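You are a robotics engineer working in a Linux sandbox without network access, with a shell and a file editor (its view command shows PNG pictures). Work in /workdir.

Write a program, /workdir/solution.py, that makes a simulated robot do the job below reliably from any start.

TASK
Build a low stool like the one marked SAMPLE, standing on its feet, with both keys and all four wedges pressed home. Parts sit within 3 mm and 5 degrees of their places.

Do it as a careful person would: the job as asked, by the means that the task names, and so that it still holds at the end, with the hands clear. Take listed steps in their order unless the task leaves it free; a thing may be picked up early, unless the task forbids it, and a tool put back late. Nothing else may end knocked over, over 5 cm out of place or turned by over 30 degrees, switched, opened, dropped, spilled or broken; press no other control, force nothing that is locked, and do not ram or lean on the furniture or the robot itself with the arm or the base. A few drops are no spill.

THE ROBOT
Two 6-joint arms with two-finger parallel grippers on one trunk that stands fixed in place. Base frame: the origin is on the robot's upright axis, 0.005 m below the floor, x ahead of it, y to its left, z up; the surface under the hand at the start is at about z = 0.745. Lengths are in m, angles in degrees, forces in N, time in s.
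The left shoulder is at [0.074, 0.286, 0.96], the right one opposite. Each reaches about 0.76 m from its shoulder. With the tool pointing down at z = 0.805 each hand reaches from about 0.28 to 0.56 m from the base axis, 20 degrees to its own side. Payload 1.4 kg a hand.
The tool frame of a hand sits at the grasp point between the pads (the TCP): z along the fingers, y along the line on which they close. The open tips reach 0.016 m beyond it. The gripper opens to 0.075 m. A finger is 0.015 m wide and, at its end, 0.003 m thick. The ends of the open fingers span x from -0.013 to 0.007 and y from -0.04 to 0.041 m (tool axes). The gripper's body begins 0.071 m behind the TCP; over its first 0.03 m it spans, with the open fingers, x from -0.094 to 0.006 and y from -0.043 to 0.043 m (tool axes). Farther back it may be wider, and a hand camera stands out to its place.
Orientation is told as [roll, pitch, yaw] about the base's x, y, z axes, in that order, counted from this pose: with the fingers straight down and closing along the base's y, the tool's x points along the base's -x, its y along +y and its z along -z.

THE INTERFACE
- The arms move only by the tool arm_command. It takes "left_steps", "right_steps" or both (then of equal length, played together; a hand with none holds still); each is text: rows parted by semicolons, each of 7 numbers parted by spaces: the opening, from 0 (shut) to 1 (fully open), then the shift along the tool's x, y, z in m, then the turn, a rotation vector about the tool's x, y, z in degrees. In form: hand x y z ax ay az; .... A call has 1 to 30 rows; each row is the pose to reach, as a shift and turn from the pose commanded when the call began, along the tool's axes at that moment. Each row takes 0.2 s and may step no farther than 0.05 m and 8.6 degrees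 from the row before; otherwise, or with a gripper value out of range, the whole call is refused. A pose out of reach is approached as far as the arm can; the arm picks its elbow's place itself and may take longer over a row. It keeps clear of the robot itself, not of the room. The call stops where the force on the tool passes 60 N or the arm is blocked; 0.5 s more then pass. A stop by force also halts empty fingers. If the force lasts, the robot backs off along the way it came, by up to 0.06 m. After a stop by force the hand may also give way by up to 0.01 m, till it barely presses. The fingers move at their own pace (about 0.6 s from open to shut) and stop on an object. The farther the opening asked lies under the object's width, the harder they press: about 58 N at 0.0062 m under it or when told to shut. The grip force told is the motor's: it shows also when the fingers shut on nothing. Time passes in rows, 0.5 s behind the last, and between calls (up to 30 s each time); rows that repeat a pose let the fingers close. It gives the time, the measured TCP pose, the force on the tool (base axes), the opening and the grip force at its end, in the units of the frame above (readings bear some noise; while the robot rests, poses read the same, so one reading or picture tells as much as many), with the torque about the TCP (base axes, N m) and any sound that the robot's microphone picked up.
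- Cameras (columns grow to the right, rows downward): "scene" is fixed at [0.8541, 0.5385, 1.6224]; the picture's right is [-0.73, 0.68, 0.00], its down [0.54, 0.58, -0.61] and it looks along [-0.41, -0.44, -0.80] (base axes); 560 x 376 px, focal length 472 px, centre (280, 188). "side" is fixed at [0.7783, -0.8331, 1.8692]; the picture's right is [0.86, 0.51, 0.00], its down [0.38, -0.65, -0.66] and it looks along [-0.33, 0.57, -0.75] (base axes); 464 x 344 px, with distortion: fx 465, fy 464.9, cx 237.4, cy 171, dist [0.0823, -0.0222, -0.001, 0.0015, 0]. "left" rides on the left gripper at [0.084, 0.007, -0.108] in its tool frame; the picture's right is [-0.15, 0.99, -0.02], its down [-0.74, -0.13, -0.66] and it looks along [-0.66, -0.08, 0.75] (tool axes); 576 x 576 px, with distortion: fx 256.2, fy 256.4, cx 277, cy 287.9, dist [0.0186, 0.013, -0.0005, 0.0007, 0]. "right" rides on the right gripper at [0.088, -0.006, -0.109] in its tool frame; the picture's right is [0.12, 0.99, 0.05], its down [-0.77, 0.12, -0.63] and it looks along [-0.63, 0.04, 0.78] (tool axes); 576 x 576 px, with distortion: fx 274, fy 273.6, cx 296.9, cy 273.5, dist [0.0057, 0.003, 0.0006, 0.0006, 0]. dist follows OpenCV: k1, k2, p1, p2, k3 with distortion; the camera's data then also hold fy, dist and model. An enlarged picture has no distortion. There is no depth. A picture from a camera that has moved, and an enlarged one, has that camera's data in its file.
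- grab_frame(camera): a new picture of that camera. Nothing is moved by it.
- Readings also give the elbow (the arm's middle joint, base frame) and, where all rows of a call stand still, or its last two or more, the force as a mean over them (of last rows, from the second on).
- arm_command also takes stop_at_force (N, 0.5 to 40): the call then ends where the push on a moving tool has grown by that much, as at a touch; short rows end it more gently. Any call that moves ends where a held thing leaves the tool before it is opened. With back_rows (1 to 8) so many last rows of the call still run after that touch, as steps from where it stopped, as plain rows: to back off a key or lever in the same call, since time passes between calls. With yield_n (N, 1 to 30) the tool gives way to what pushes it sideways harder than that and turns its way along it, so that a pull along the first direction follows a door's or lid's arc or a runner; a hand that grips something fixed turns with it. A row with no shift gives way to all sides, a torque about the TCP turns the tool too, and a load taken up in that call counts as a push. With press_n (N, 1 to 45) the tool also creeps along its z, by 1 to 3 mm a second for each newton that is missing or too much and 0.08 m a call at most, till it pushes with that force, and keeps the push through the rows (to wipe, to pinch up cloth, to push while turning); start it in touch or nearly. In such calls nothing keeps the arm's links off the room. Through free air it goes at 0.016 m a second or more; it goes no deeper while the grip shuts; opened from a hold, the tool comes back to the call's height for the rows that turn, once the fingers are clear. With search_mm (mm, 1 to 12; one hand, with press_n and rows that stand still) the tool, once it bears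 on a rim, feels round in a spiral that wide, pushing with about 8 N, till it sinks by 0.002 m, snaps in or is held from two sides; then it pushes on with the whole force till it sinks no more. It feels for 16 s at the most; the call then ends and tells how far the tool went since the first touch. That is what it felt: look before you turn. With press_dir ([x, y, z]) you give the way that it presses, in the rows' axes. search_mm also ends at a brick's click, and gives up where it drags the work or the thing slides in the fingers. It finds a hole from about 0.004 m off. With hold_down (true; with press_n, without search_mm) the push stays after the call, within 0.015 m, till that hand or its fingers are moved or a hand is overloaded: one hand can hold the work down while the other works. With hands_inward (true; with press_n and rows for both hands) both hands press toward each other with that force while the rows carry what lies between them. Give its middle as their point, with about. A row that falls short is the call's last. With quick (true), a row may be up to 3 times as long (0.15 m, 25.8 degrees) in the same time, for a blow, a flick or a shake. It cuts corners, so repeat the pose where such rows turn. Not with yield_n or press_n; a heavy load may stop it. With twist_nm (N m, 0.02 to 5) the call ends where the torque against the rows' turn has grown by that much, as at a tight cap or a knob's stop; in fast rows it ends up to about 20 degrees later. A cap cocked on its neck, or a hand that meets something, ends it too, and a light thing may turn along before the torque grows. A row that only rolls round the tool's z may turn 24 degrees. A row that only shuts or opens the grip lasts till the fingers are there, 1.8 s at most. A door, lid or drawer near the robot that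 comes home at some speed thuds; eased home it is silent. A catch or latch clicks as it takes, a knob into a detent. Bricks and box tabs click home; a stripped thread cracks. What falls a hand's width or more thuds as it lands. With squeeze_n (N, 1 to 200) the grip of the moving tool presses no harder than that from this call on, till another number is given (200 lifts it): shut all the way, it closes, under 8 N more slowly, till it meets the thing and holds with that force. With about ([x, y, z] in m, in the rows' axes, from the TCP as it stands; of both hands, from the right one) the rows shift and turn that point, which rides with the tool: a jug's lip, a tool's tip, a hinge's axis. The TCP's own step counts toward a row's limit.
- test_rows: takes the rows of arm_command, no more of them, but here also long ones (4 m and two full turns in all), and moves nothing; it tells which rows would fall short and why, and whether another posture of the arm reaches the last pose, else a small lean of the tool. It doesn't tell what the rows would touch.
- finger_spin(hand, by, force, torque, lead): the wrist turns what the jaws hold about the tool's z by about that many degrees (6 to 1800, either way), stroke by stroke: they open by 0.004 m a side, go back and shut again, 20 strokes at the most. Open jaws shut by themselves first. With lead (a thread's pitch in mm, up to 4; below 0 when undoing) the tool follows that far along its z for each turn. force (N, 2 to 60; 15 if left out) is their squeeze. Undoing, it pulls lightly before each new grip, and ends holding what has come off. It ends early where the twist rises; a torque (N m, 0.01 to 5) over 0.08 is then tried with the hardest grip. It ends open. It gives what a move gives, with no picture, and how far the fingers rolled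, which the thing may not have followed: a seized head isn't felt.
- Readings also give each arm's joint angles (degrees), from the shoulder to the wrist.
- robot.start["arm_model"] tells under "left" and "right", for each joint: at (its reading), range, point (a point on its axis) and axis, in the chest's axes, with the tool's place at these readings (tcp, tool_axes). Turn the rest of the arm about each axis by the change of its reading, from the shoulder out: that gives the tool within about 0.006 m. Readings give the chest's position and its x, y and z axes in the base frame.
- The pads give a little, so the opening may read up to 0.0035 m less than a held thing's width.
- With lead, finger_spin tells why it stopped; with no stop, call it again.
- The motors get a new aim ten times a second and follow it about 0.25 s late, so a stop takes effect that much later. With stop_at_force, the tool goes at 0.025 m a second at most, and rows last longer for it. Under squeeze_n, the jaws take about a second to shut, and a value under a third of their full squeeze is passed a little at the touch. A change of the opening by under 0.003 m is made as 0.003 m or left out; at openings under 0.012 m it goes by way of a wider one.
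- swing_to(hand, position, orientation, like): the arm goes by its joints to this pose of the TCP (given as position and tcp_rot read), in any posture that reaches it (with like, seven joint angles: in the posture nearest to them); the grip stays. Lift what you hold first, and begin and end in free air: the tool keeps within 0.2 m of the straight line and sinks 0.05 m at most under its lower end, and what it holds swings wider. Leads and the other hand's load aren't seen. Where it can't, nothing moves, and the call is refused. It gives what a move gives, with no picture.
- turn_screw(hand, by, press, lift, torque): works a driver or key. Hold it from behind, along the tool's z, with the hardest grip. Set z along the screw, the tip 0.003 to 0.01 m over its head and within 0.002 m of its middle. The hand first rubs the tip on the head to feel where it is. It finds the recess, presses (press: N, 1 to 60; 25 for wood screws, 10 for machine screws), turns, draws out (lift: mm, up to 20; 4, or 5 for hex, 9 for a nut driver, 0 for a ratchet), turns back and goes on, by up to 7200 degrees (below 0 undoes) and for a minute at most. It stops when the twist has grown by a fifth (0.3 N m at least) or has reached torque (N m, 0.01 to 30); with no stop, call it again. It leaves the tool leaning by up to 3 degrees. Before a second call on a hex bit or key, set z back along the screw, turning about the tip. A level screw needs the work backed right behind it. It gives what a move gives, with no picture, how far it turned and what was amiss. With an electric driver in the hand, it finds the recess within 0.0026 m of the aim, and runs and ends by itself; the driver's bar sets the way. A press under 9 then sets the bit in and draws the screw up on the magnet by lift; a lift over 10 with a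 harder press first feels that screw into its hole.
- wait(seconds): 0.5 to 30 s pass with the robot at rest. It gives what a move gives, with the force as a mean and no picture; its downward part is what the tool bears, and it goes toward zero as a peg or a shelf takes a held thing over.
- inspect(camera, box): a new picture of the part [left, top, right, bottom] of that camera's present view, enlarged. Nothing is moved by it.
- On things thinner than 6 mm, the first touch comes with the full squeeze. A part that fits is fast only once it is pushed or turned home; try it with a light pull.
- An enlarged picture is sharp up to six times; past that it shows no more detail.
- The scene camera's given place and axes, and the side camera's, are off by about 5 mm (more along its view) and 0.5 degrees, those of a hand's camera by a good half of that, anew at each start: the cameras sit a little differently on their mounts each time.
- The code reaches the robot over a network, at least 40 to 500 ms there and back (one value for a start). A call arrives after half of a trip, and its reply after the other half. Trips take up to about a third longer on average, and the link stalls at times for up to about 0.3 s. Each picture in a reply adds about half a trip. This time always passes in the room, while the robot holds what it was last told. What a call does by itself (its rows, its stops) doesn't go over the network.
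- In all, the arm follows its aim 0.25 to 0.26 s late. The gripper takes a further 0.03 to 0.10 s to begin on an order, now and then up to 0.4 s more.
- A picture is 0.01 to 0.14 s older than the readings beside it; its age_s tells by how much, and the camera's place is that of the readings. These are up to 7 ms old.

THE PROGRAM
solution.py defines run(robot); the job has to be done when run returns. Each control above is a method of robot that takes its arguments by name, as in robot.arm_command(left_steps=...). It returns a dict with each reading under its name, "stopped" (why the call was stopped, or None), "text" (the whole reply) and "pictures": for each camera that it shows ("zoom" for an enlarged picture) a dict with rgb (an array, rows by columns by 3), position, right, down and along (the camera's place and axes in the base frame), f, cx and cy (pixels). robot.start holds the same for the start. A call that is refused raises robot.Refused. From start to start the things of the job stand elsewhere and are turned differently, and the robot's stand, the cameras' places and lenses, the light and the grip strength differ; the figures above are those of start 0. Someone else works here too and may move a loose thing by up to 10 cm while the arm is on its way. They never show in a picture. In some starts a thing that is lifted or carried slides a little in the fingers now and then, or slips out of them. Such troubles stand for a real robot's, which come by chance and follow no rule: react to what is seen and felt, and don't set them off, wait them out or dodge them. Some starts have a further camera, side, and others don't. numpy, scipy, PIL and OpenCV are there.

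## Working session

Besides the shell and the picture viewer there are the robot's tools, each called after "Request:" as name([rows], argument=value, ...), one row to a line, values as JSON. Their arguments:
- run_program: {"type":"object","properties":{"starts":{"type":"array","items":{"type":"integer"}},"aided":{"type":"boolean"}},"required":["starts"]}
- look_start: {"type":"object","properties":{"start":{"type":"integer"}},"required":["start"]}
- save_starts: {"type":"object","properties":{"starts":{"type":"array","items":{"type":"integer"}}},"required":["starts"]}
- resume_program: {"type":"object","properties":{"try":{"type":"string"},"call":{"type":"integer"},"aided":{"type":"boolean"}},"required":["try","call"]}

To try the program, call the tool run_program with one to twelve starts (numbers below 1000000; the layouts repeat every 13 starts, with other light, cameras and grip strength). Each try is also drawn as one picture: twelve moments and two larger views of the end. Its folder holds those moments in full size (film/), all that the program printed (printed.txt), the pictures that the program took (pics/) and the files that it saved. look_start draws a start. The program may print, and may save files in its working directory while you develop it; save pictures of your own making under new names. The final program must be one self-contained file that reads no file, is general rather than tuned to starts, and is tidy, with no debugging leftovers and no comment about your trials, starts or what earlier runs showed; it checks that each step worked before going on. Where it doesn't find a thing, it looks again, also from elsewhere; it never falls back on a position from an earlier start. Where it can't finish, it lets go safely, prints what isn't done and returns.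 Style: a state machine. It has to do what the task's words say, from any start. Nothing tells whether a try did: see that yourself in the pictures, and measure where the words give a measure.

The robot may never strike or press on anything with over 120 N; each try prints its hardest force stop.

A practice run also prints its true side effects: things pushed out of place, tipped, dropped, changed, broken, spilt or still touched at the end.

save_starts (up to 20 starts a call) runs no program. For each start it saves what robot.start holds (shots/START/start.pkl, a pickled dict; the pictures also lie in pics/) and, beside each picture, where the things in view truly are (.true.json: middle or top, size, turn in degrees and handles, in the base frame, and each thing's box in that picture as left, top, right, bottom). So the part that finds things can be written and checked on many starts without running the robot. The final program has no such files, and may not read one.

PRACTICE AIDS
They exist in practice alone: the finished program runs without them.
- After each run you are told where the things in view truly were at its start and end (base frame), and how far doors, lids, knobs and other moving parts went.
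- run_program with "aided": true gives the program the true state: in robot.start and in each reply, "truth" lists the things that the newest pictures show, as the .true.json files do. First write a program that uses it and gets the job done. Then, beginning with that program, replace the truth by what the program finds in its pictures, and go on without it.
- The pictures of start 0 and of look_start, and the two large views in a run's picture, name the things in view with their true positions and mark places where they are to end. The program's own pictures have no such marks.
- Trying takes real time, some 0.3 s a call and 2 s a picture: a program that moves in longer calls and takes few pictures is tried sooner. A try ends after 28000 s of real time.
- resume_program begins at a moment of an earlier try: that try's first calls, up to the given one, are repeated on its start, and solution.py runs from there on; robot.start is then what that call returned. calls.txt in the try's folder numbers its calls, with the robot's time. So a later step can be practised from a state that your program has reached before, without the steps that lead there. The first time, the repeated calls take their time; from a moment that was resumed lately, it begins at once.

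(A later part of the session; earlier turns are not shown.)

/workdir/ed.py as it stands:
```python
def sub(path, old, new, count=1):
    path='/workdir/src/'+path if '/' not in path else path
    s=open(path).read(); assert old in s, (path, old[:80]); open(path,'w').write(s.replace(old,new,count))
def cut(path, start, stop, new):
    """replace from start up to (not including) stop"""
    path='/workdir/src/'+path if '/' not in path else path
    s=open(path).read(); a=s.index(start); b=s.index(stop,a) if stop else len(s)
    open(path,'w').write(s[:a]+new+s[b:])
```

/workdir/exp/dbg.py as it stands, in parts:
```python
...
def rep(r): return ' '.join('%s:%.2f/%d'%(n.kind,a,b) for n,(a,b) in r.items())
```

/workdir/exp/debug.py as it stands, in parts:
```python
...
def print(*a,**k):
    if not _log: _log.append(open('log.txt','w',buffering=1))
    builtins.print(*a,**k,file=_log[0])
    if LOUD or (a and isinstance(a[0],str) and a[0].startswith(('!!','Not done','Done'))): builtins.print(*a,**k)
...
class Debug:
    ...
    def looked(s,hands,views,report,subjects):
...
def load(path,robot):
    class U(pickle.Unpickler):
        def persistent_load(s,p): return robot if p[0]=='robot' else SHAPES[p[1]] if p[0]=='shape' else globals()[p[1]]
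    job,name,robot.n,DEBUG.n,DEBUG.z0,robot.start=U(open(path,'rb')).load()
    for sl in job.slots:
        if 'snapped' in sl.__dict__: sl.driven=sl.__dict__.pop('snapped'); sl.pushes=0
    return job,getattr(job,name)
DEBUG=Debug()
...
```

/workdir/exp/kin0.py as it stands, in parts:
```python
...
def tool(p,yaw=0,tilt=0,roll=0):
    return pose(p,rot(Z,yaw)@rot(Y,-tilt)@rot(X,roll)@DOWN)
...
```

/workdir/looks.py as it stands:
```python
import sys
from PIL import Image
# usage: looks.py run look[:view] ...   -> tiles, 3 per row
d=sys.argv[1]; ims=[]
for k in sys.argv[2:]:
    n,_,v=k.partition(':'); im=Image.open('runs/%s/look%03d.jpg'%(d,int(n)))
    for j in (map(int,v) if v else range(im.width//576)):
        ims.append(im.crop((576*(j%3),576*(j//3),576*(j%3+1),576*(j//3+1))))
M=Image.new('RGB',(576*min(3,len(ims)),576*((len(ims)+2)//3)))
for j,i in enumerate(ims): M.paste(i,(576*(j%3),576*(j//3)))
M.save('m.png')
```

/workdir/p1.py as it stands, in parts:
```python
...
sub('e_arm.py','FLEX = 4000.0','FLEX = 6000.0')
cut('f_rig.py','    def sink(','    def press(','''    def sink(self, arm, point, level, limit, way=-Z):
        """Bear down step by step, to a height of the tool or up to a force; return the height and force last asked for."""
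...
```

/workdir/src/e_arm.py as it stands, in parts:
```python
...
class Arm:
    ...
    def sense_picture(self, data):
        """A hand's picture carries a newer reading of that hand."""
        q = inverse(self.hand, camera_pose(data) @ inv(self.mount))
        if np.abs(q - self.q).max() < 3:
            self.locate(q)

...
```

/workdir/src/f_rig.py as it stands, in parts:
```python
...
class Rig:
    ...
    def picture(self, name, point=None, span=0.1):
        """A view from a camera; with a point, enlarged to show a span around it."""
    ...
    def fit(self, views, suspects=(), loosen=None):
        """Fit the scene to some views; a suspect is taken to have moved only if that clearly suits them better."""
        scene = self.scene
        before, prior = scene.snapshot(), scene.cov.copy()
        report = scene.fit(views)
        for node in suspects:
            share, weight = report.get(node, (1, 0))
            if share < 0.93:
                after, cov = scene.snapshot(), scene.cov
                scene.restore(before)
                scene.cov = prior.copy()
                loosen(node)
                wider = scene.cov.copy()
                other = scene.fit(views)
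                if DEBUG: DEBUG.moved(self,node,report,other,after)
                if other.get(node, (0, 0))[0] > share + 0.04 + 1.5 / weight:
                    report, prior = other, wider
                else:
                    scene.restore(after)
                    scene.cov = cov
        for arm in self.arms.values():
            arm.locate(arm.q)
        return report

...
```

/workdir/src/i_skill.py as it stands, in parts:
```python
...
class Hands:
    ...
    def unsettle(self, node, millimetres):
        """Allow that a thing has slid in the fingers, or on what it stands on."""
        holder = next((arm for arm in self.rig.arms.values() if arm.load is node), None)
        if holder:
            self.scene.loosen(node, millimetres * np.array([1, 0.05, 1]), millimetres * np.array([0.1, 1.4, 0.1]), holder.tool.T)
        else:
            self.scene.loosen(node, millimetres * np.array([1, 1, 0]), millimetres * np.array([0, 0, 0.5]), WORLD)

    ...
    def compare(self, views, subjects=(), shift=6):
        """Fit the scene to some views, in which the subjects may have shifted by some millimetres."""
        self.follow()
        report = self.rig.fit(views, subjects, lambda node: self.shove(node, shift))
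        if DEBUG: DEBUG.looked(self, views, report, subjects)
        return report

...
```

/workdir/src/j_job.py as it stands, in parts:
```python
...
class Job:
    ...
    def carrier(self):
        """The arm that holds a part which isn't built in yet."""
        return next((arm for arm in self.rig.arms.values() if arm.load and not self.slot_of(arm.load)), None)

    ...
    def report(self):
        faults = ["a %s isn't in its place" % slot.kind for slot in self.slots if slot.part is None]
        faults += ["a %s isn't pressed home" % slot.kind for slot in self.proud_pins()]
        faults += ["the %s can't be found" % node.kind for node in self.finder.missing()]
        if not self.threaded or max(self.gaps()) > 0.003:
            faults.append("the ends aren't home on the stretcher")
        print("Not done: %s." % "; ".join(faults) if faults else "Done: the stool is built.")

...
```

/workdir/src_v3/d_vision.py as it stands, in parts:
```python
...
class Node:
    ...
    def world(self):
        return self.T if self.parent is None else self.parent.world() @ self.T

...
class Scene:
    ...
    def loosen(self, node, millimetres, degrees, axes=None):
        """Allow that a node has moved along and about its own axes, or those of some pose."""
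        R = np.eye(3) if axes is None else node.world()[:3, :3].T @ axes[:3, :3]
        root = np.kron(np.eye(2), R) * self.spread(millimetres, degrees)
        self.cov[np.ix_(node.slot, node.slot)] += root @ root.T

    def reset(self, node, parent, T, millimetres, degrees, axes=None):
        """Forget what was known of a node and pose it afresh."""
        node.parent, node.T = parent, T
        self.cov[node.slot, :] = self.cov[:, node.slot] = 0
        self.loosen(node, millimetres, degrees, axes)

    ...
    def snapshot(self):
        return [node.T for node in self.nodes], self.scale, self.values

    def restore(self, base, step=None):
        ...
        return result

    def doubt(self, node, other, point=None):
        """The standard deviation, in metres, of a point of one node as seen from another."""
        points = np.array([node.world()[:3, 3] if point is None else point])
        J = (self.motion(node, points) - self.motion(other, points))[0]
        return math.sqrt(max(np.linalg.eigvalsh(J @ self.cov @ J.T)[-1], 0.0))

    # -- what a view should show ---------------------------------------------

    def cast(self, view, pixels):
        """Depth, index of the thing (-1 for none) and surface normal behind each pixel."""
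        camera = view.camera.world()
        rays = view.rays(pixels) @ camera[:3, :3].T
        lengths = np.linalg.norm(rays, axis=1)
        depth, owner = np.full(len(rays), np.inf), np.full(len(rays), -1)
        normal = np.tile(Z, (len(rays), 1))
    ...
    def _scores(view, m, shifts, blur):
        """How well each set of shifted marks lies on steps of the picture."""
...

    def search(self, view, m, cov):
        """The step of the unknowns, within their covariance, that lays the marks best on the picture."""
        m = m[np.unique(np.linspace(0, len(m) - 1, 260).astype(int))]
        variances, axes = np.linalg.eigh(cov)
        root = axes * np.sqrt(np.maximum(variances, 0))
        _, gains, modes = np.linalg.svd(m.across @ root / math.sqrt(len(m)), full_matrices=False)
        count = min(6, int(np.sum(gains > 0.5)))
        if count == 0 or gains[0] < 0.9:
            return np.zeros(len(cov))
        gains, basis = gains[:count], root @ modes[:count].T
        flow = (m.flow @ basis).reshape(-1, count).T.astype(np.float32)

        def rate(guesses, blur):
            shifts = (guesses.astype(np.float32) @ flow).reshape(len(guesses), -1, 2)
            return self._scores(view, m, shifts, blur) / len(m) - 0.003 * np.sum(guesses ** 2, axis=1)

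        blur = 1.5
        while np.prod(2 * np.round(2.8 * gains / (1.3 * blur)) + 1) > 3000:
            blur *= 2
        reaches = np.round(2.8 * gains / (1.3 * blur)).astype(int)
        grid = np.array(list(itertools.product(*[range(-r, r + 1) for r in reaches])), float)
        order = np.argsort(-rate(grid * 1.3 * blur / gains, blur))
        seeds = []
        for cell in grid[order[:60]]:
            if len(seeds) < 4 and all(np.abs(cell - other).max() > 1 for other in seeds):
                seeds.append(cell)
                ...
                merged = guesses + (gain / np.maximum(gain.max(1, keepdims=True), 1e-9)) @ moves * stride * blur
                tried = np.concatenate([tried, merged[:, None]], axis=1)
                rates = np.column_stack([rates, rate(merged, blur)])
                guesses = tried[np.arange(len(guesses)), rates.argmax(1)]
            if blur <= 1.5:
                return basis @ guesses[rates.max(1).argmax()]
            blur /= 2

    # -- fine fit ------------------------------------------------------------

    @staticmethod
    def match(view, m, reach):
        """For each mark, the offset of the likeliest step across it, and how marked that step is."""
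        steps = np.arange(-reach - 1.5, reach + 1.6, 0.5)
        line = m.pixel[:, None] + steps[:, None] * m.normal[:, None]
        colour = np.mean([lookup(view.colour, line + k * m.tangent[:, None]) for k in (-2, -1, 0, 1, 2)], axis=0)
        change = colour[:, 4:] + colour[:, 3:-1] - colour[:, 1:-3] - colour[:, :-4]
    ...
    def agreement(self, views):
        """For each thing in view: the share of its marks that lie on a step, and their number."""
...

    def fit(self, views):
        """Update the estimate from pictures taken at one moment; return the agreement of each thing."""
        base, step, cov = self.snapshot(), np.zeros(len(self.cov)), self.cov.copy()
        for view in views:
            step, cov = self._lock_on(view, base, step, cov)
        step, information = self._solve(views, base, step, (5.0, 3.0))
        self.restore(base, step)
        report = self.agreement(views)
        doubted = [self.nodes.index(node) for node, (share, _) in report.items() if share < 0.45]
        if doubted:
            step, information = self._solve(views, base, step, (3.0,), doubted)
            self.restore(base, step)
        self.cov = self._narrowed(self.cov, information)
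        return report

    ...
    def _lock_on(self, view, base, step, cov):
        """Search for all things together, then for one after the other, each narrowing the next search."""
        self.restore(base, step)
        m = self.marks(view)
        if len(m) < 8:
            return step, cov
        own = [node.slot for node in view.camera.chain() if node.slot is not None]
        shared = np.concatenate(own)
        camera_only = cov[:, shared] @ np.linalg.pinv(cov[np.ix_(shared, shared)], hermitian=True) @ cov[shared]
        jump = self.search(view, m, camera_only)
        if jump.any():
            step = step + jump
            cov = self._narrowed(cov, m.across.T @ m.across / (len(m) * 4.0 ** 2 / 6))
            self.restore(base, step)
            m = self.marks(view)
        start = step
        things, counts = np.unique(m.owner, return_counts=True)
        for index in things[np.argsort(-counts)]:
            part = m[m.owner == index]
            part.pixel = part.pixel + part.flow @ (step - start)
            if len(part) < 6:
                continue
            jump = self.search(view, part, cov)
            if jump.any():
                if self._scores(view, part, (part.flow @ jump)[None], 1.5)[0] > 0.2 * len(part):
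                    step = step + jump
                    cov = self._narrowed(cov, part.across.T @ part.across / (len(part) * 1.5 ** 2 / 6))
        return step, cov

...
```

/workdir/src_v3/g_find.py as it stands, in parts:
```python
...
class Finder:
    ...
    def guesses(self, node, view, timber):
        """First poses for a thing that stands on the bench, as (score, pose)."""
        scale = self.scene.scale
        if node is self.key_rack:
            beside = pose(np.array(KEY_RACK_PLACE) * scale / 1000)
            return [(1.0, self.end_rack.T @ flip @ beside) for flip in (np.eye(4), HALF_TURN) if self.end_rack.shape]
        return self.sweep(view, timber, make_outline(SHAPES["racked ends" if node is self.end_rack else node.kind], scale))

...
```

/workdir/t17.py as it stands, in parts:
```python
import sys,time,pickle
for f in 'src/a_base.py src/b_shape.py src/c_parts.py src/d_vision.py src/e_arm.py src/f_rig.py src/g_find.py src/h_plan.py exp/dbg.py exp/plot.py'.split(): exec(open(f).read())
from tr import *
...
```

View /workdir/m.png

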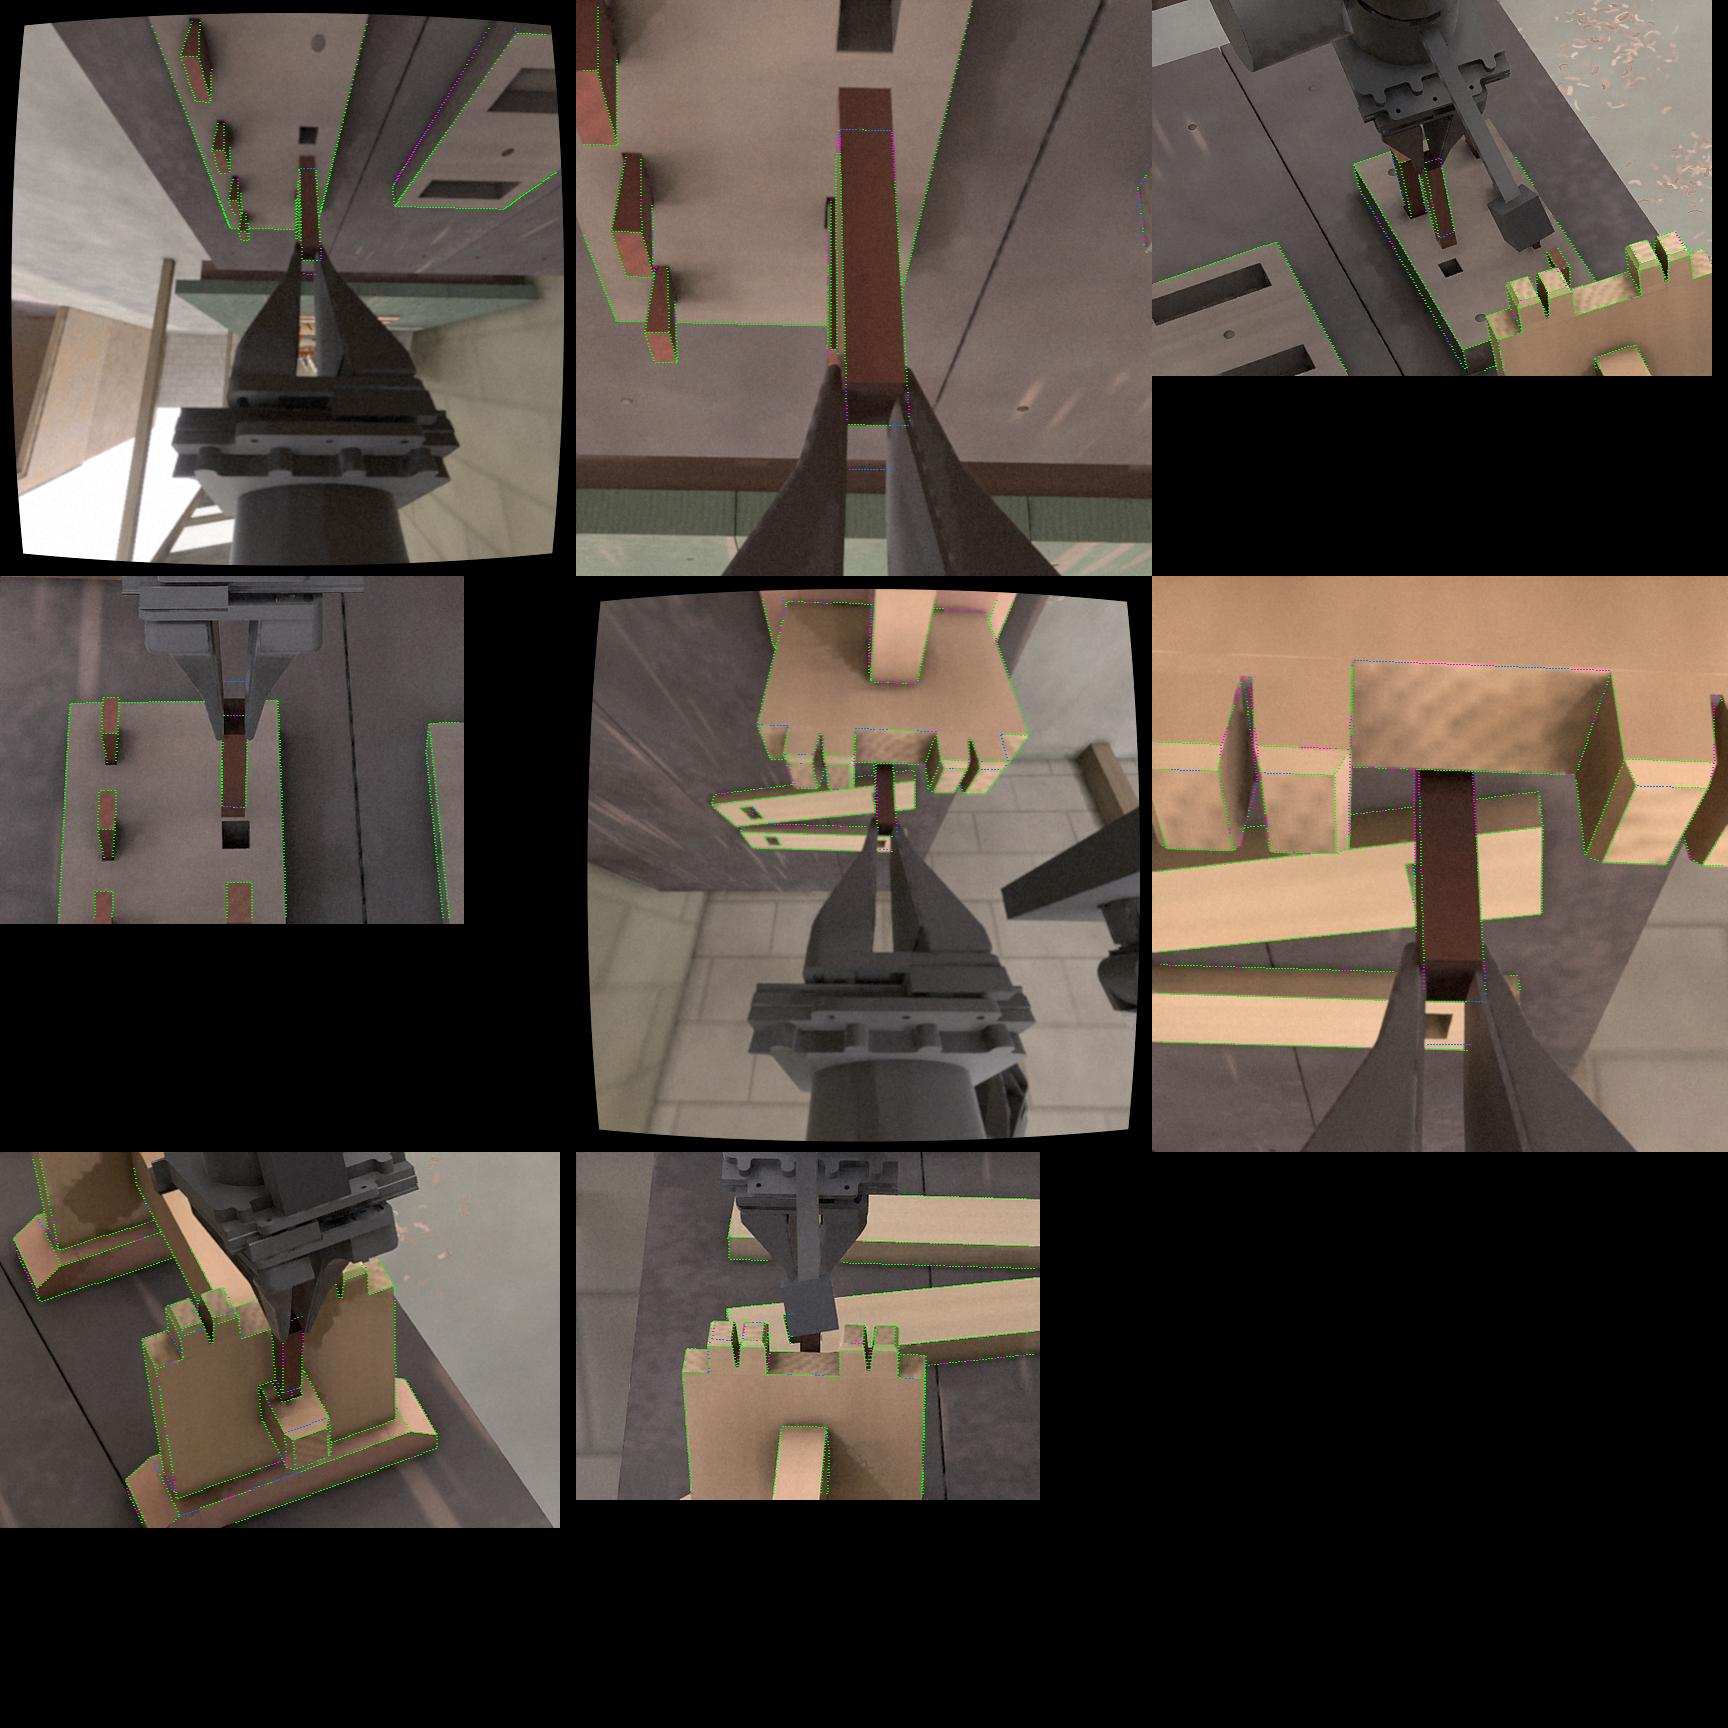

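```bash
cd /workdir && cat > e2.py <<'EOF'
from ed import *
cut('d_vision.py','''    def doubt(self''','''    # -- what a view should show''','')
cut('d_vision.py','''    def search(self, view, m, cov):''','''        blur = 1.5
''','''    def search(self, sights, cov):
        """The step of the unknowns, within their covariance, that lays each view's marks best on its picture."""
        sights = [(view, m[np.unique(np.linspace(0, len(m) - 1, 260).astype(int))]) for view, m in sights if len(m)]
        across = np.vstack([m.across for _, m in sights])
        variances, axes = np.linalg.eigh(cov)
        root = axes * np.sqrt(np.maximum(variances, 0))
        _, gains, modes = np.linalg.svd(across @ root / math.sqrt(len(across)), full_matrices=False)
        count = min(6, int(np.sum(gains > 0.5)))
        if count == 0 or gains[0] < 0.9:
            return np.zeros(len(cov))
        gains, basis = gains[:count], root @ modes[:count].T
        flows = [(m.flow @ basis).reshape(-1, count).T.astype(np.float32) for _, m in sights]

        def rate(guesses, blur):
            scores = [self._scores(view, m, (guesses.astype(np.float32) @ flow).reshape(len(guesses), -1, 2), blur)
                      for (view, m), flow in zip(sights, flows)]
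            return sum(scores) / len(across) - 0.003 * np.sum(guesses ** 2, axis=1)

''')
sub('d_vision.py','self.search(view, m, camera_only)','self.search([(view, m)], camera_only)')
sub('d_vision.py','self.search(view, part, cov)','self.search([(view, part)], cov)')
sub('d_vision.py','''    # -- fine fit ---''','''    def seek(self, views, node, cov):
        """Search for one thing in all views together."""
        marks = [self.marks(view) for view in views]
        return self.search([(view, m[m.owner == self.nodes.index(node)]) for view, m in zip(views, marks)], cov)

    # -- fine fit ---''')
sub('d_vision.py','''    def fit(self, views):
        """Update the estimate from pictures taken at one moment; return the agreement of each thing."""
        base, step, cov = self.snapshot(), np.zeros(len(self.cov)), self.cov.copy()
        for view in views:
            step, cov = self._lock_on(view, base, step, cov)
''','''    def fit(self, views, step=None):
        """Update the estimate from pictures taken at one moment, with or without a first step; return each thing's agreement."""
        base = self.snapshot()
        if step is None:
            step, cov = np.zeros(len(self.cov)), self.cov
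            for view in views:
                step, cov = self._lock_on(view, base, step, cov)
''')
cut('f_rig.py','''        for node in suspects:
            share''','''                if DEBUG: DEBUG.moved''','''        held = [arm.load for arm in self.arms.values() if arm.load in suspects]
        for node, afresh in [(node, True) for node in suspects] + [(node, False) for node in held]:
            share, weight = report.get(node, (1, 0))
            if share < 0.93:
                after, cov = scene.snapshot(), scene.cov
                scene.restore(before if afresh else after)
                scene.cov = (prior if afresh else cov).copy()
                loosen(node)
                wider = scene.cov.copy()
                other = scene.fit(views, None if afresh else scene.seek(views, node, wider - cov))
''')
EOF
python3 e2.py; grep -n '\.search(' src/*.py; cat > replay.py <<'EOF'
"""replay.py RUN state_call look...: refit stored looks from a state"""
import sys,re,json,glob,numpy as np,time,off
from PIL import Image
def pics(run,call,count):
    out=[]
    for c in range(call-count+1,call+1):
        f=glob.glob('runs/%s/pics/%03d_*.json'%(run,c))
        d=json.load(open(f[0])); d['rgb']=np.array(Image.open(f[0][:-4]+'png').convert('RGB')); out.append(d)
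    return out
def views_of(g,run,look):
    job=g['job']; l=[l for l in open('runs/%s/log.txt'%run) if l.startswith('  look %d '%look)][0]
    m=re.match(r'  look \d+ \[(\d+)\] (\w+)',l); print(l.strip()[:200])
    vs=[]
    for c,d in zip(m[2],pics(run,int(m[1]),len(m[2]))):
        name=dict(L='left',R='right',c='scene',s='side')[c]
        if name in job.rig.arms: job.rig.arms[name].sense_picture(d)
        vs.append(g['View'](d,job.rig.cameras[name]))
    return vs
if __name__=='__main__':
    run=sys.argv[1]; g=off.env('runs/%s/state_%03d.pkl'%(run,int(sys.argv[2]))); job=g['job']
    import os; os.makedirs('runs/x',exist_ok=True)
    for look in map(int,sys.argv[3:]):
        vs=views_of(g,run,look); arm=job.carrier(); T0=arm.load.T
        job.hands.unsettle(arm.load,0.4); g['DEBUG'].n=look
        t=time.time(); os.chdir('runs/x'); job.hands.compare(vs,[arm.load]); os.chdir('../..')
        D=g['inv'](T0)@arm.load.T; print('    change',D[:3,3]*1000,np.degrees(g['rotvec'](D)),'%.1fs'%(time.time()-t))
EOF
cat runs/039_start9/pics/226_left.json; ls runs/039_start9/pics | grep '^26\|^27'; python3 replay.py 039_start9 267 77 79 80
```

```text
src/d_vision.py:319:        return self.search([(view, m[m.owner == self.nodes.index(node)]) for view, m in zip(views, marks)], cov)
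src/d_vision.py:418:        jump = self.search([(view, m)], camera_only)
src/d_vision.py:431:            jump = self.search([(view, part)], cov)
{"position": [0.329, 0.1257, 0.9386], "right": [0.165, 0.9859, 0.0297], "down": [0.574, -0.1204, 0.8099], "along": [0.8021, -0.1165, -0.5858], "f": 250.2, "cx": 300.1, "cy": 289.2, "fy": 250.3, "dist": [0.0254, -0.0087, -0.0006, 0.0001, 0], "model": "radial", "age_s": 0.045}260_zoom.json
260_zoom.png
261_zoom.json
261_zoom.png
262_zoom.json
262_zoom.png
265_right.json
265_right.png
266_left.json
266_left.png
271_left.json
271_left.png
272_right.json
272_right.png
277_left.json
277_left.png
278_right.json
278_right.png
279_zoom.json
279_zoom.png
look 77 [267] RRcs key 0.83/200 e[-0.9  1.2  9.2] z40.0 t1  r:chi1/0.3mm   low:Traceback (most recent call last):
  File "/workdir/replay.py", line 23, in <module>
    vs=views_of(g,run,look); arm=job.carrier(); T0=arm.load.T
  File "/workdir/replay.py", line 14, in views_of
    for c,d in zip(m[2],pics(run,int(m[1]),len(m[2]))):
                        ~~~~^^^^^^^^^^^^^^^^^^^^^^^^^
  File "/workdir/replay.py", line 8, in pics
    d=json.load(open(f[0])); d['rgb']=np.array(Image.open(f[0][:-4]+'png').convert('RGB')); out.append(d)
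                     ~^^^
IndexError: list index out of range
```

```bash
cd /workdir && sed -n 255,282p runs/039_start9/calls.txt | cut -c1-150; ls runs/039_start9/pics/*.json | wc -l; grep -c 'grab_frame\|inspect' runs/039_start9/calls.txt; ls runs/039_start9/pics/*.json | head -20 | tr '\n' ' '
```

```text
255 391.1 s grab_frame
256 395.0 s arm_command
257 400.2 s arm_command
258 400.5 s grab_frame
259 402.6 s arm_command
260 402.8 s grab_frame
261 404.9 s arm_command
262 407.1 s arm_command
263 409.0 s arm_command
264 409.2 s grab_frame
265 409.6 s inspect
266 410.0 s inspect
267 410.4 s inspect
268 411.4 s grab_frame
269 411.8 s grab_frame
270 419.0 s arm_command
271 421.1 s arm_command
272 421.4 s grab_frame
273 421.8 s inspect
274 422.1 s inspect
275 422.5 s inspect
276 426.3 s arm_command
277 426.6 s grab_frame
278 426.9 s inspect
279 427.3 s inspect
280 427.7 s inspect
281 430.9 s arm_command
282 432.2 s arm_command
414
410
runs/039_start9/pics/000_left.json runs/039_start9/pics/000_right.json runs/039_start9/pics/000_scene.json runs/039_start9/pics/000_side.json runs/039_start9/pics/003_scene.json runs/039_start9/pics/004_side.json runs/039_start9/pics/005_left.json runs/039_start9/pics/006_right.json runs/039_start9/pics/009_left.json runs/039_start9/pics/011_left.json runs/039_start9/pics/014_left.json runs/039_start9/pics/017_left.json runs/039_start9/pics/019_left.json runs/039_start9/pics/023_right.json runs/039_start9/pics/026_right.json runs/039_start9/pics/028_right.json runs/039_start9/pics/031_right.json runs/039_start9/pics/033_right.json runs/039_start9/pics/036_scene.json runs/039_start9/pics/037_side.json 
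```

```bash
cd /workdir && python3 - <<'EOF'
from ed import *
sub('./replay.py','''    for c in range(call-count+1,call+1):
        f=glob.glob('runs/%s/pics/%03d_*.json'%(run,c))
''','''    calls=[int(l.split()[0]) for l in open('runs/%s/calls.txt'%run) if 'grab_frame' in l or 'inspect' in l]
    files=sorted((f for f in glob.glob('runs/%s/pics/*.json'%run) if '/000_' not in f),key=lambda f:int(f.split('/')[-1].split('_')[0]))
    for c in range(call-count+1,call+1):
        f=[files[calls.index(c)]]
''')
EOF
python3 replay.py 039_start9 267 77 79 80; grep -n 'STATE\|look 1[56]' runs/039_start10/log.txt | sed -n '/look 157/,/look 165/p' | cut -c1-200;  grep -n 'STATE\|look \|MOVED\|seen\|lined' runs/039_start11/log.txt | sed -n '/look 138/,/look 158/p' | cut -c1-200
```

```text
look 77 [267] RRcs key 0.83/200 e[-0.9  1.2  9.2] z40.0 t1  r:chi1/0.3mm   low:
   MOVED key in right tool 0.83->0.94/200 [ 1.6 -0.  -8.2] [ 0.  -3.2  0. ]
  look 77 [267] RRcs key 0.94/216  r:chi0/0.0mm   low: 
    change [ 1.6 -0.  -8.2] [ 0.  -3.2  0. ] 0.6s
look 79 [275] RRcs key 0.71/85 e[-0.7  1.5  8.2] z92.0 t7 | stretcher 0.82/88 e[-0.9  0.6 -0.3] z52.0 t0  r:chi3/1.5mm   low:
   MOVED key in right tool 0.34->0.41/140 [-0.  0. -0.] [ 0.  0. -0.]
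  look 79 [267] RRcs key 0.41/118  r:chi0/0.0mm   low: end rack:0.12/53 key rack:0.03/95 key:0.05/30 wedge:0.13/25 wedge:0.00/47 wedge:0.19/54 wedge:0.00/40
    change [-0.  0.  0.] [-0.  0. -0.] 1.0s
look 80 [280] RRcs key 0.85/50 e[-0.9  2.2  7.1] z87.0 t7 | stretcher 0.93/137 e[-0.9  0.4 -0.4] z52.0 t0  r:chi4/0.7mm   low:
  look 80 [267] RRcs key 0.20/129  r:chi0/0.0mm   low: end rack:0.11/59 key rack:0.06/105 key:0.05/23 wedge:0.00/46 wedge:0.00/67 wedge:0.06/51 wedge:0.00/35
    change [0. 0. 0.] [ 0. -0.  0.] 1.0s
388:  look 157 [720] R wedge 0.92/13 e[ 0.9  1.5 -0.4] z8.0 t0  r:chi1/0.3mm   low: 
389:  look 158 [727] RRcs wedge 0.87/100 e[3.2 1.3 0.5] z51.0 t0  r:chi2/0.8mm   low: 
390:STATE next_step call 727 real 1483 cpu 129 scale 0.939 floor 749.1
391:  look 159 [729] cs     low: 
392:STATE start_pin call 729 real 1485 cpu 130 scale 0.939 floor 749.1
393:  look 160 [734] RRcs wedge 0.54/42 e[3.1 1.5 0.3] z158.0 t11 | end 0.91/184 e[0.4 0.9 0.3] z6.0 t0  r:chi0/0.2mm   low: 
394:  look 161 [739] RRcs wedge 0.65/42 e[ 4.7  2.  -0.3] z145.0 t16 | end 0.90/230 e[0.4 0.8 0.3] z6.0 t0  r:chi0/0.3mm   low: 
399:  look 162 [747] Rcs end 0.89/164 e[0.1 1.6 0.2] z6.0 t0 | wedge 0.80/9 e[2.1 1.9 4.3] z135.0 t12  r:chi3/1.0mm   low: 
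402:  look 163 [752] RRcs wedge 0.54/34 e[ 4.   1.5 -0.2] z141.0 t11 | end 0.84/243 e[0.4 1.5 0.2] z6.0 t0  r:chi0/0.1mm   low: 
406:  look 164 [760] Rcs end 0.90/155 e[-0.1  1.5  0.2] z6.0 t0 | wedge 0.63/6 e[3.9 1.5 1.6] z135.0 t10  r:chi1/1.0mm   low: 
416:  look 165 [775] RRcs wedge 0.98/49 e[1.  1.8 0.1] z131.0 t0  r:chi1/0.7mm   low: 
303:  look 138 [567] cs     low: 
304:STATE fetch_part call 567 real 1090 cpu 115 scale 0.965 floor 745.7
306:  look 139 [569] R wedge 1.00/11 e[-0.6  0.8  0.8] z8.0 t0  r:chi1/0.6mm   low: 
307:  look 140 [571] R wedge 0.86/17 e[-0.6  0.8  0.8] z8.0 t0  r:chi2/0.4mm   low: 
308:  look 141 [579] RLRcs wedge 0.94/134 e[-0.4  0.5  0.8] z53.0 t1  l:chi1/0.3mm r:chi5/1.1mm   low: 
309:STATE next_step call 579 real 1103 cpu 117 scale 0.965 floor 745.6
310:  look 142 [581] cs     low: 
311:STATE start_pin call 581 real 1105 cpu 117 scale 0.965 floor 745.6
312:  look 143 [586] RRcs wedge 0.97/78 e[-0.5  0.5 -0.1] z163.0 t1 | end 0.88/153 e[-0.4  0.6  0.9] z6.0 t0  r:chi4/1.7mm   low: 
313:  look 144 [591] RRcs wedge 0.96/64 e[0.  0.4 0.4] z149.0 t11 | end 0.90/203 e[-0.5  0.6  0.9] z6.0 t0  r:chi1/0.9mm   low: 
314:   lined up 11 [-3.1 -0.2  5.1] [-1.8 -1.5 -1.5]
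317:  look 145 [600] Rcs end 0.90/142 e[-0.6  0.3  0.9] z6.0 t0 | wedge 0.94/13 e[-0.2  0.1  0.9] z137.0 t0  r:chi0/0.2mm   low: 
318:   seen [ -0.2   0.4 -10. ] [-0.3 -0.4  0.6]
326:  look 146 [613] RRcs wedge 0.99/55 e[-0.4  0.4  0.5] z134.0 t0  r:chi1/0.2mm   low: 
328:STATE next_step call 613 real 1180 cpu 123 scale 0.965 floor 745.7
329:  look 147 [615] cs     low: 
330:STATE fetch_part call 615 real 1181 cpu 123 scale 0.965 floor 745.7
332:  look 148 [617] R wedge 0.83/11 e[-0.9  1.1  0.9] z8.0 t0  r:chi3/1.2mm   low: 
333:  look 149 [619] R wedge 0.89/13 e[-0.9  1.1  0.9] z8.0 t0  r:chi2/0.4mm   low: 
334:  look 150 [626] RLRc wedge 0.62/108 e[1.5 0.3 2.4] z53.0 t0  l:chi1/0.4mm r:chi7/1.1mm   low: 
335:STATE next_step call 626 real 1194 cpu 125 scale 0.965 floor 745.6
336:  look 151 [628] cs     low: 
337:STATE start_pin call 628 real 1196 cpu 125 scale 0.965 floor 745.6
338:  look 152 [634] RLRcs wedge 0.55/73 e[0.4 0.8 2.5] z162.0 t11 | end 0.91/162 e[-1.   1.1  0.9] z6.0 t0  l:chi1/0.2mm r:chi0/0.3mm   low: 
339:  look 153 [640] RLRcs wedge 0.60/57 e[ 0.1 -0.1  2.6] z149.0 t15 | end 0.89/254 e[-1.   1.1  1. ] z6.0 t0  l:chi0/0.1mm r:chi0/0.5mm   low: 
340:   lined up 11 [-2.1  1.   4.9] [-2.5 -1.4  6.5]
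343:  look 154 [649] RLcs end 0.91/181 e[-0.3  0.3  1. ] z6.0 t0 | wedge 0.52/31 e[0.7 0.1 2.7] z148.0 t11  l:chi0/0.1mm r:chi0/0.3mm   low: 
344:   seen [-2.2  0.9  3.8] [-2.9 -0.6  4.4]
345:  look 155 [655] RLRcs wedge 0.63/55 e[1.1 0.3 2.1] z148.0 t14 | end 0.93/262 e[-0.2  0.1  1. ] z6.0 t0  l:chi0/0.1mm r:chi2/0.9mm   low: 
346:   lined up -11 [ 5.  -0.5  3.6] [-3.2 -1.6 -0.8]
349:  look 156 [667] RLcs end 0.92/180 e[-0.1  1.1  1. ] z6.0 t0 | wedge 0.47/36 e[0.7 0.5 2.4] z146.0 t11  l:chi0/0.1mm r:chi2/1.0mm   low: 
350:   seen [ 5.  -1.   1.6] [2.4 1.  4.1]
351:  look 157 [673] RLRcs wedge 0.58/61 e[0.8 0.2 2.4] z149.0 t15 | end 0.91/251 e[-0.1  1.   1. ] z6.0 t0  l:chi0/0.1mm r:chi1/0.3mm   low: 
352:   lined up 11 [-2.8  0.7  5.1] [-1.2  0.7  0.8]
355:  look 158 [684] RLcs end 0.94/179 e[-0.7  1.1  1. ] z6.0 t0 | wedge 0.47/31 e[0.7 0.1 2.8] z148.0 t11  l:chi0/0.1mm r:chi4/1.3mm   low: 
```

```bash
cd /workdir && grep -n -A16 'def sense_picture' src/e_arm.py; python3 replay.py 039_start10 727 158; python3 replay.py 039_start11 626 150; python3 looks.py x 158:123 150:234
```

```text
140:    def sense_picture(self, data):
141-        """A hand's picture carries a newer reading of that hand."""
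142-        q = inverse(self.hand, camera_pose(data) @ inv(self.mount))
143-        if np.abs(q - self.q).max() < 3:
144-            self.locate(q)
145-
146-    def locate(self, q):
147-        """Pose the arm's nodes from read joint angles; what has moved is known less well."""
148-        scene = self.scene
149-        keep = np.exp(-np.abs(q - self.q) / 3.0 - 0.02)
150-        scene.values = scene.values.copy()
151-        scene.values[self.wander] *= keep
152-        scene.cov[self.wander, :] *= keep[:, None]
153-        scene.cov[:, self.wander] *= keep
154-        scene.cov[self.wander, self.wander] += (1 - keep ** 2) * np.radians(WANDER[int(self.load is not None)]) ** 2
155-        self.q = q
156-        frames = joint_frames(self.hand, self.joints())
look 158 [727] RRcs wedge 0.87/100 e[3.2 1.3 0.5] z51.0 t0  r:chi2/0.8mm   low:
  look 158 [727] RRcs wedge 0.86/99  r:chi0/0.0mm   low: 
    change [-0.   0.3 -0.4] [-0.7 -0.  -0. ] 0.8s
look 150 [626] RLRc wedge 0.62/108 e[1.5 0.3 2.4] z53.0 t0  l:chi1/0.4mm r:chi7/1.1mm   low:
   MOVED wedge in right tool 0.64->0.84/109 [ 0.   1.6 -1.5] [10.7 -0.1 -0.5]
  look 150 [626] RLRc wedge 0.84/109  l:chi0/0.1mm r:chi0/0.0mm   low: 
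    change [ 0.   1.7 -1.6] [10.5 -0.1 -0.4] 1.2s
```

View /workdir/m.png

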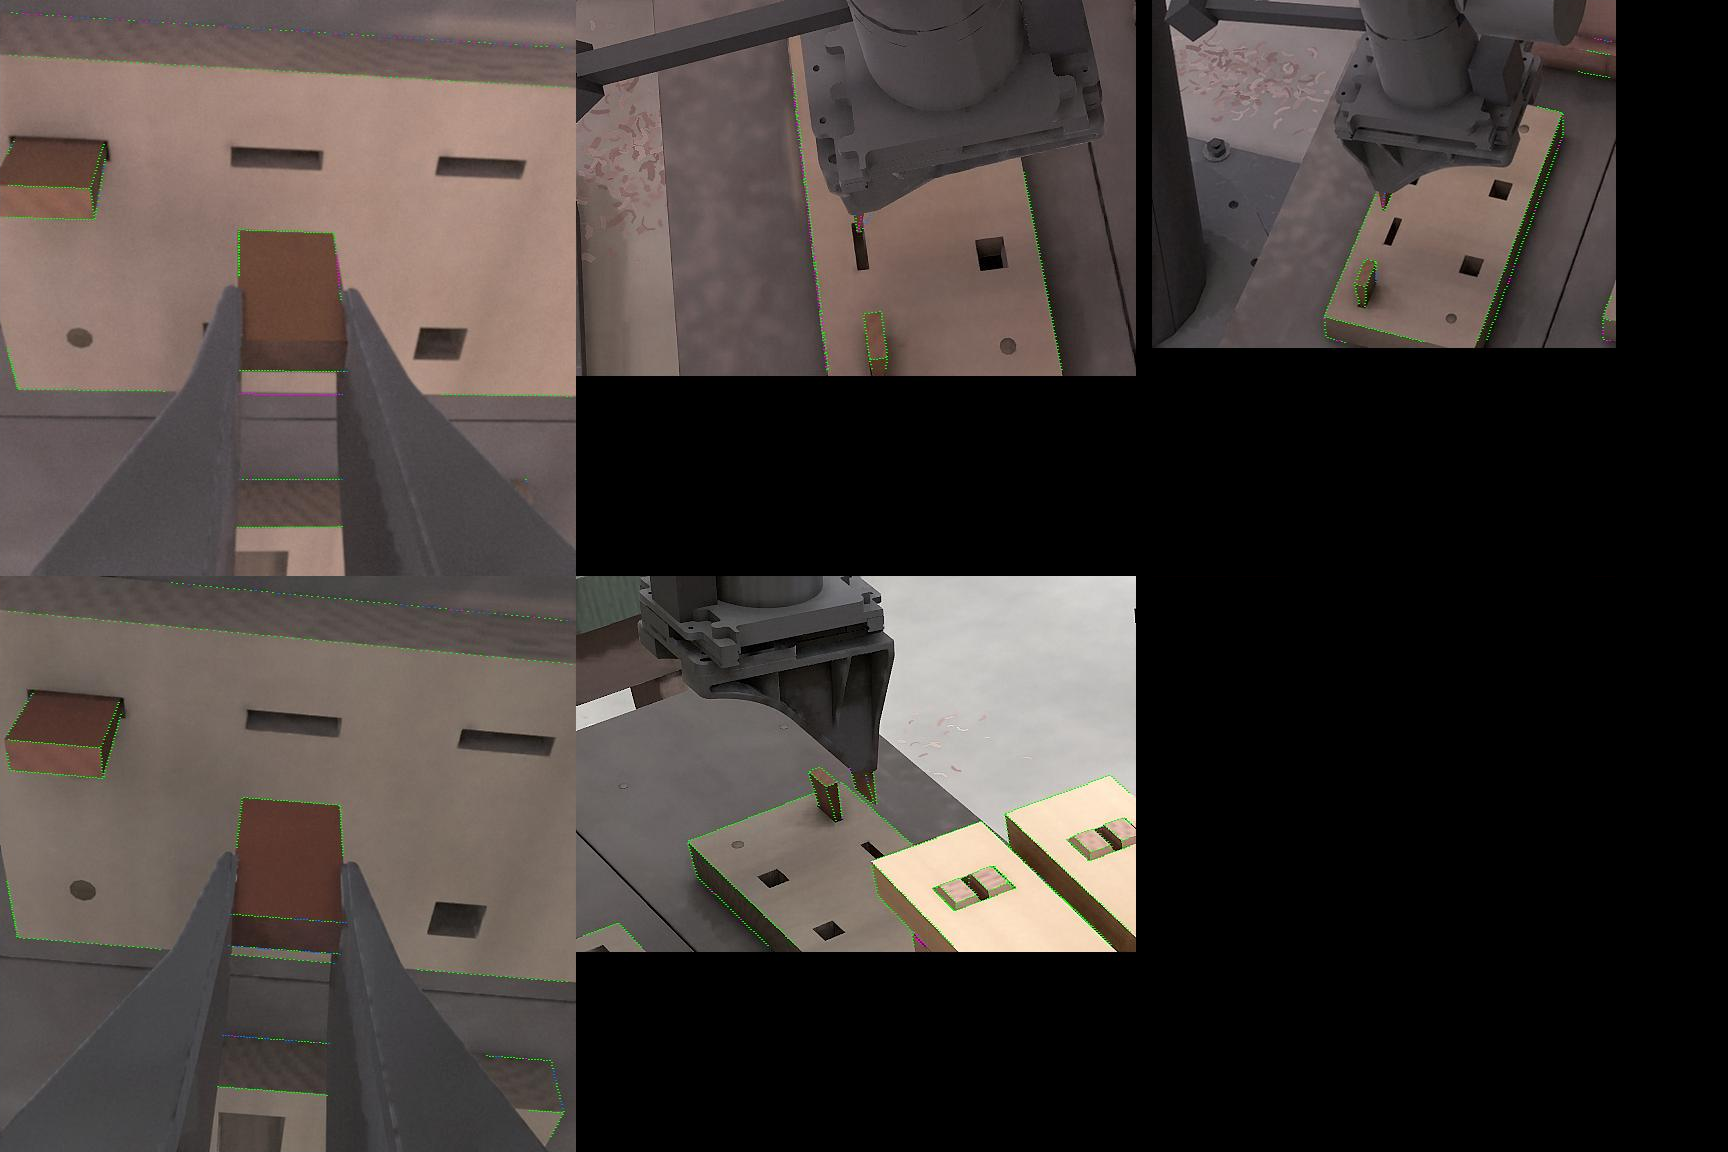

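```bash
cd /workdir && grep -n '"wood"\|stuff' src/g_find.py src/c_parts.py | head; cat > t40.py <<'EOF'
import sys,os,numpy as np,off,replay
for run,st,look,up in (('039_start10',727,158,43),('039_start11',626,150,45),('039_start9',267,77,40)):
  for seed in range(5):
    g=off.env('runs/%s/state_%03d.pkl'%(run,st)); job=g['job']; g['print']=lambda *a,**k:None
    import io,contextlib
    with contextlib.redirect_stdout(io.StringIO()): vs=replay.views_of(g,run,look)
    arm=job.carrier(); r=np.random.default_rng(seed)
    W=g['lifted'](arm.source,up/1000); 
    T=g['inv'](arm.tool.T)@W; T[1,3]=arm.load.T[1,3]; T[[0,2],3]+=r.normal(0,0.001,2)*(seed>0)
    job.scene.reset(arm.load,arm.tool,T,(1.2,.5,1.2),(.4,2,.4),arm.tool.T)
    os.chdir('runs/x'); rep=job.hands.compare(vs,[arm.load]); os.chdir('../..')
    D=g['inv'](W)@arm.load.world(); print(run,seed,D[:3,3]*1000,np.degrees(g['rotvec'](D)),'%.2f'%rep[arm.load][0])
EOF
python3 t40.py
```

```text
src/g_find.py:59:        return self.scene.add(Node(kind, parent, T, None, "rack" if kind in RACKED else "wood"), (1.5, 1.5, 0.5), 1)
src/g_find.py:210:            for piece in node.shape.pieces if node.shape and not (dark and node.stuff == "rack") else ():
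039_start10 0 [-0.5 -1.3  0.5] [-11.6  -0.1  -0. ] 0.84
039_start10 1 [-0.5 -1.5  0.6] [-11.6  -0.1   0. ] 0.88
039_start10 2 [-0.5 -1.3  0.5] [-11.6  -0.1  -0. ] 0.84
039_start10 3 [-0.4 -1.9  1.3] [-11.1  -0.1  -0. ] 0.87
039_start10 4 [-0.5 -1.3  0.5] [-11.6  -0.1  -0. ] 0.83
039_start11 0 [-0.9 -1.6 -0.1] [-0.5 -0.2 -0.1] 0.86
039_start11 1 [-0.9 -1.6 -0.1] [-0.5 -0.2 -0.1] 0.86
039_start11 2 [-0.9 -1.6 -0.1] [-0.5 -0.2 -0.1] 0.86
039_start11 3 [-0.9 -1.6 -0. ] [-0.5 -0.2 -0.1] 0.85
039_start11 4 [-0.9 -1.6 -0.1] [-0.5 -0.2 -0.1] 0.86
039_start9 0 [ 0.2  1.6 -3.6] [ 0.7  0.5 -0.2] 0.95
039_start9 1 [ 0.2  1.6 -3.6] [ 0.7  0.5 -0.2] 0.95
039_start9 2 [ 0.2  1.6 -3.6] [ 0.7  0.5 -0.2] 0.95
039_start9 3 [ 0.2  1.6 -3.6] [ 0.7  0.5 -0.3] 0.95
039_start9 4 [-0.1  1.7 -3.8] [ 0.7  0.8 -0.3] 0.94
```

```bash
cd /workdir && cat > e3.py <<'EOF'
from ed import *
sub('d_vision.py','''            return sum(scores) / len(across) - 0.003 * np.sum(guesses ** 2, axis=1)''','''            far = np.linalg.norm(guesses, axis=1)
            return sum(scores) / len(across) - 0.003 * far ** 2 - 0.03 * np.maximum(far - 3.5, 0) ** 2''')
EOF
python3 e3.py; python3 t40.py
```

```text
039_start10 0 [-0.5 -1.3  0.5] [-11.6  -0.1  -0. ] 0.83
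039_start10 1 [-0.5 -1.5  0.6] [-11.5  -0.1   0. ] 0.88
039_start10 2 [-0.5 -1.3  0.6] [-11.6  -0.1  -0. ] 0.84
039_start10 3 [-0.4 -1.9  1.5] [-10.8  -0.1   0. ] 0.88
039_start10 4 [-0.5 -1.3  0.5] [-11.6  -0.1  -0. ] 0.83
039_start11 0 [-0.9 -1.6 -0. ] [-0.5 -0.1 -0.1] 0.87
039_start11 1 [-0.9 -1.6 -0.1] [-0.5 -0.2 -0.1] 0.86
039_start11 2 [-0.9 -1.6 -0.1] [-0.5 -0.2 -0.1] 0.86
039_start11 3 [-0.9 -1.6 -0. ] [-0.5 -0.2 -0.1] 0.85
039_start11 4 [-0.9 -1.6 -0.1] [-0.5 -0.2 -0.1] 0.86
039_start9 0 [ 0.2  1.6 -3.6] [ 0.7  0.5 -0.2] 0.95
039_start9 1 [ 0.2  1.6 -3.6] [ 0.7  0.5 -0.2] 0.95
039_start9 2 [ 0.2  1.6 -3.6] [ 0.7  0.5 -0.2] 0.95
039_start9 3 [ 0.2  1.6 -3.6] [ 0.8  0.5 -0.3] 0.94
039_start9 4 [-0.1  1.7 -3.8] [ 0.7  0.8 -0.3] 0.94
```

```bash
cd /workdir && cat > t41.py <<'EOF'
import sys,os,numpy as np,off,replay
run,st,look,up='039_start10',727,158,43
g=off.env('runs/%s/state_%03d.pkl'%(run,st)); job=g['job']; sc=job.scene
vs=replay.views_of(g,run,look)
arm=job.carrier()
W=g['lifted'](arm.source,up/1000); 
T=g['inv'](arm.tool.T)@W; T[1,3]=arm.load.T[1,3]
print('source tilt',g['tilt_of'](W))
sc.reset(arm.load,arm.tool,T,(1.2,.5,1.2),(.4,2,.4),arm.tool.T)
f=sc.fit
def fit(*a):
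    rep=f(*a); D=g['inv'](W)@arm.load.world(); print(D[:3,3]*1000,np.degrees(g['rotvec'](D)),rep[arm.load],[np.round(sc.agreement([v]).get(arm.load),2).tolist() for v in vs]); 
    g['DEBUG'].inno=''; g['DEBUG'].looked(job.hands,vs,rep,[]); return rep
sc.fit=fit; g['DEBUG'].n=1
os.chdir('runs/x'); rep=job.hands.compare(vs,[arm.load]); os.chdir('../..')
EOF
python3 t41.py;  python3 looks.py x 1:123
```

```text
look 158 [727] RRcs wedge 0.87/100 e[3.2 1.3 0.5] z51.0 t0  r:chi2/0.8mm   low:
source tilt 0.07182517220321567
[-0.5 -1.3  0.5] [-11.6  -0.1  -0. ] (np.float64(0.8290665616384404), np.float64(101.56)) [[1.0, 20.0], [0.9, 66.2], [0.06, 6.36], [0.44, 9.0]]
  look 1 [727] RRcs     low: 
[-0.4 -1.3  0.5] [-12.   -0.3  -0.2] (np.float64(0.6850140618722379), np.float64(99.56)) [[1.0, 20.0], [0.66, 66.2], [0.19, 7.36], [0.5, 6.0]]
  look 2 [727] RRcs     low: 
[-0.4  0.4 -2.3] [-13.7  -0.2   0. ] (np.float64(0.7016380655226209), np.float64(102.56000000000002)) [[0.89, 19.0], [0.8, 67.8], [0.06, 8.76], [0.0, 7.0]]
  look 3 [727] RRcs     low: 
  look 4 [727] RRcs wedge 0.83/101  r:chi0/0.0mm   low: 
```

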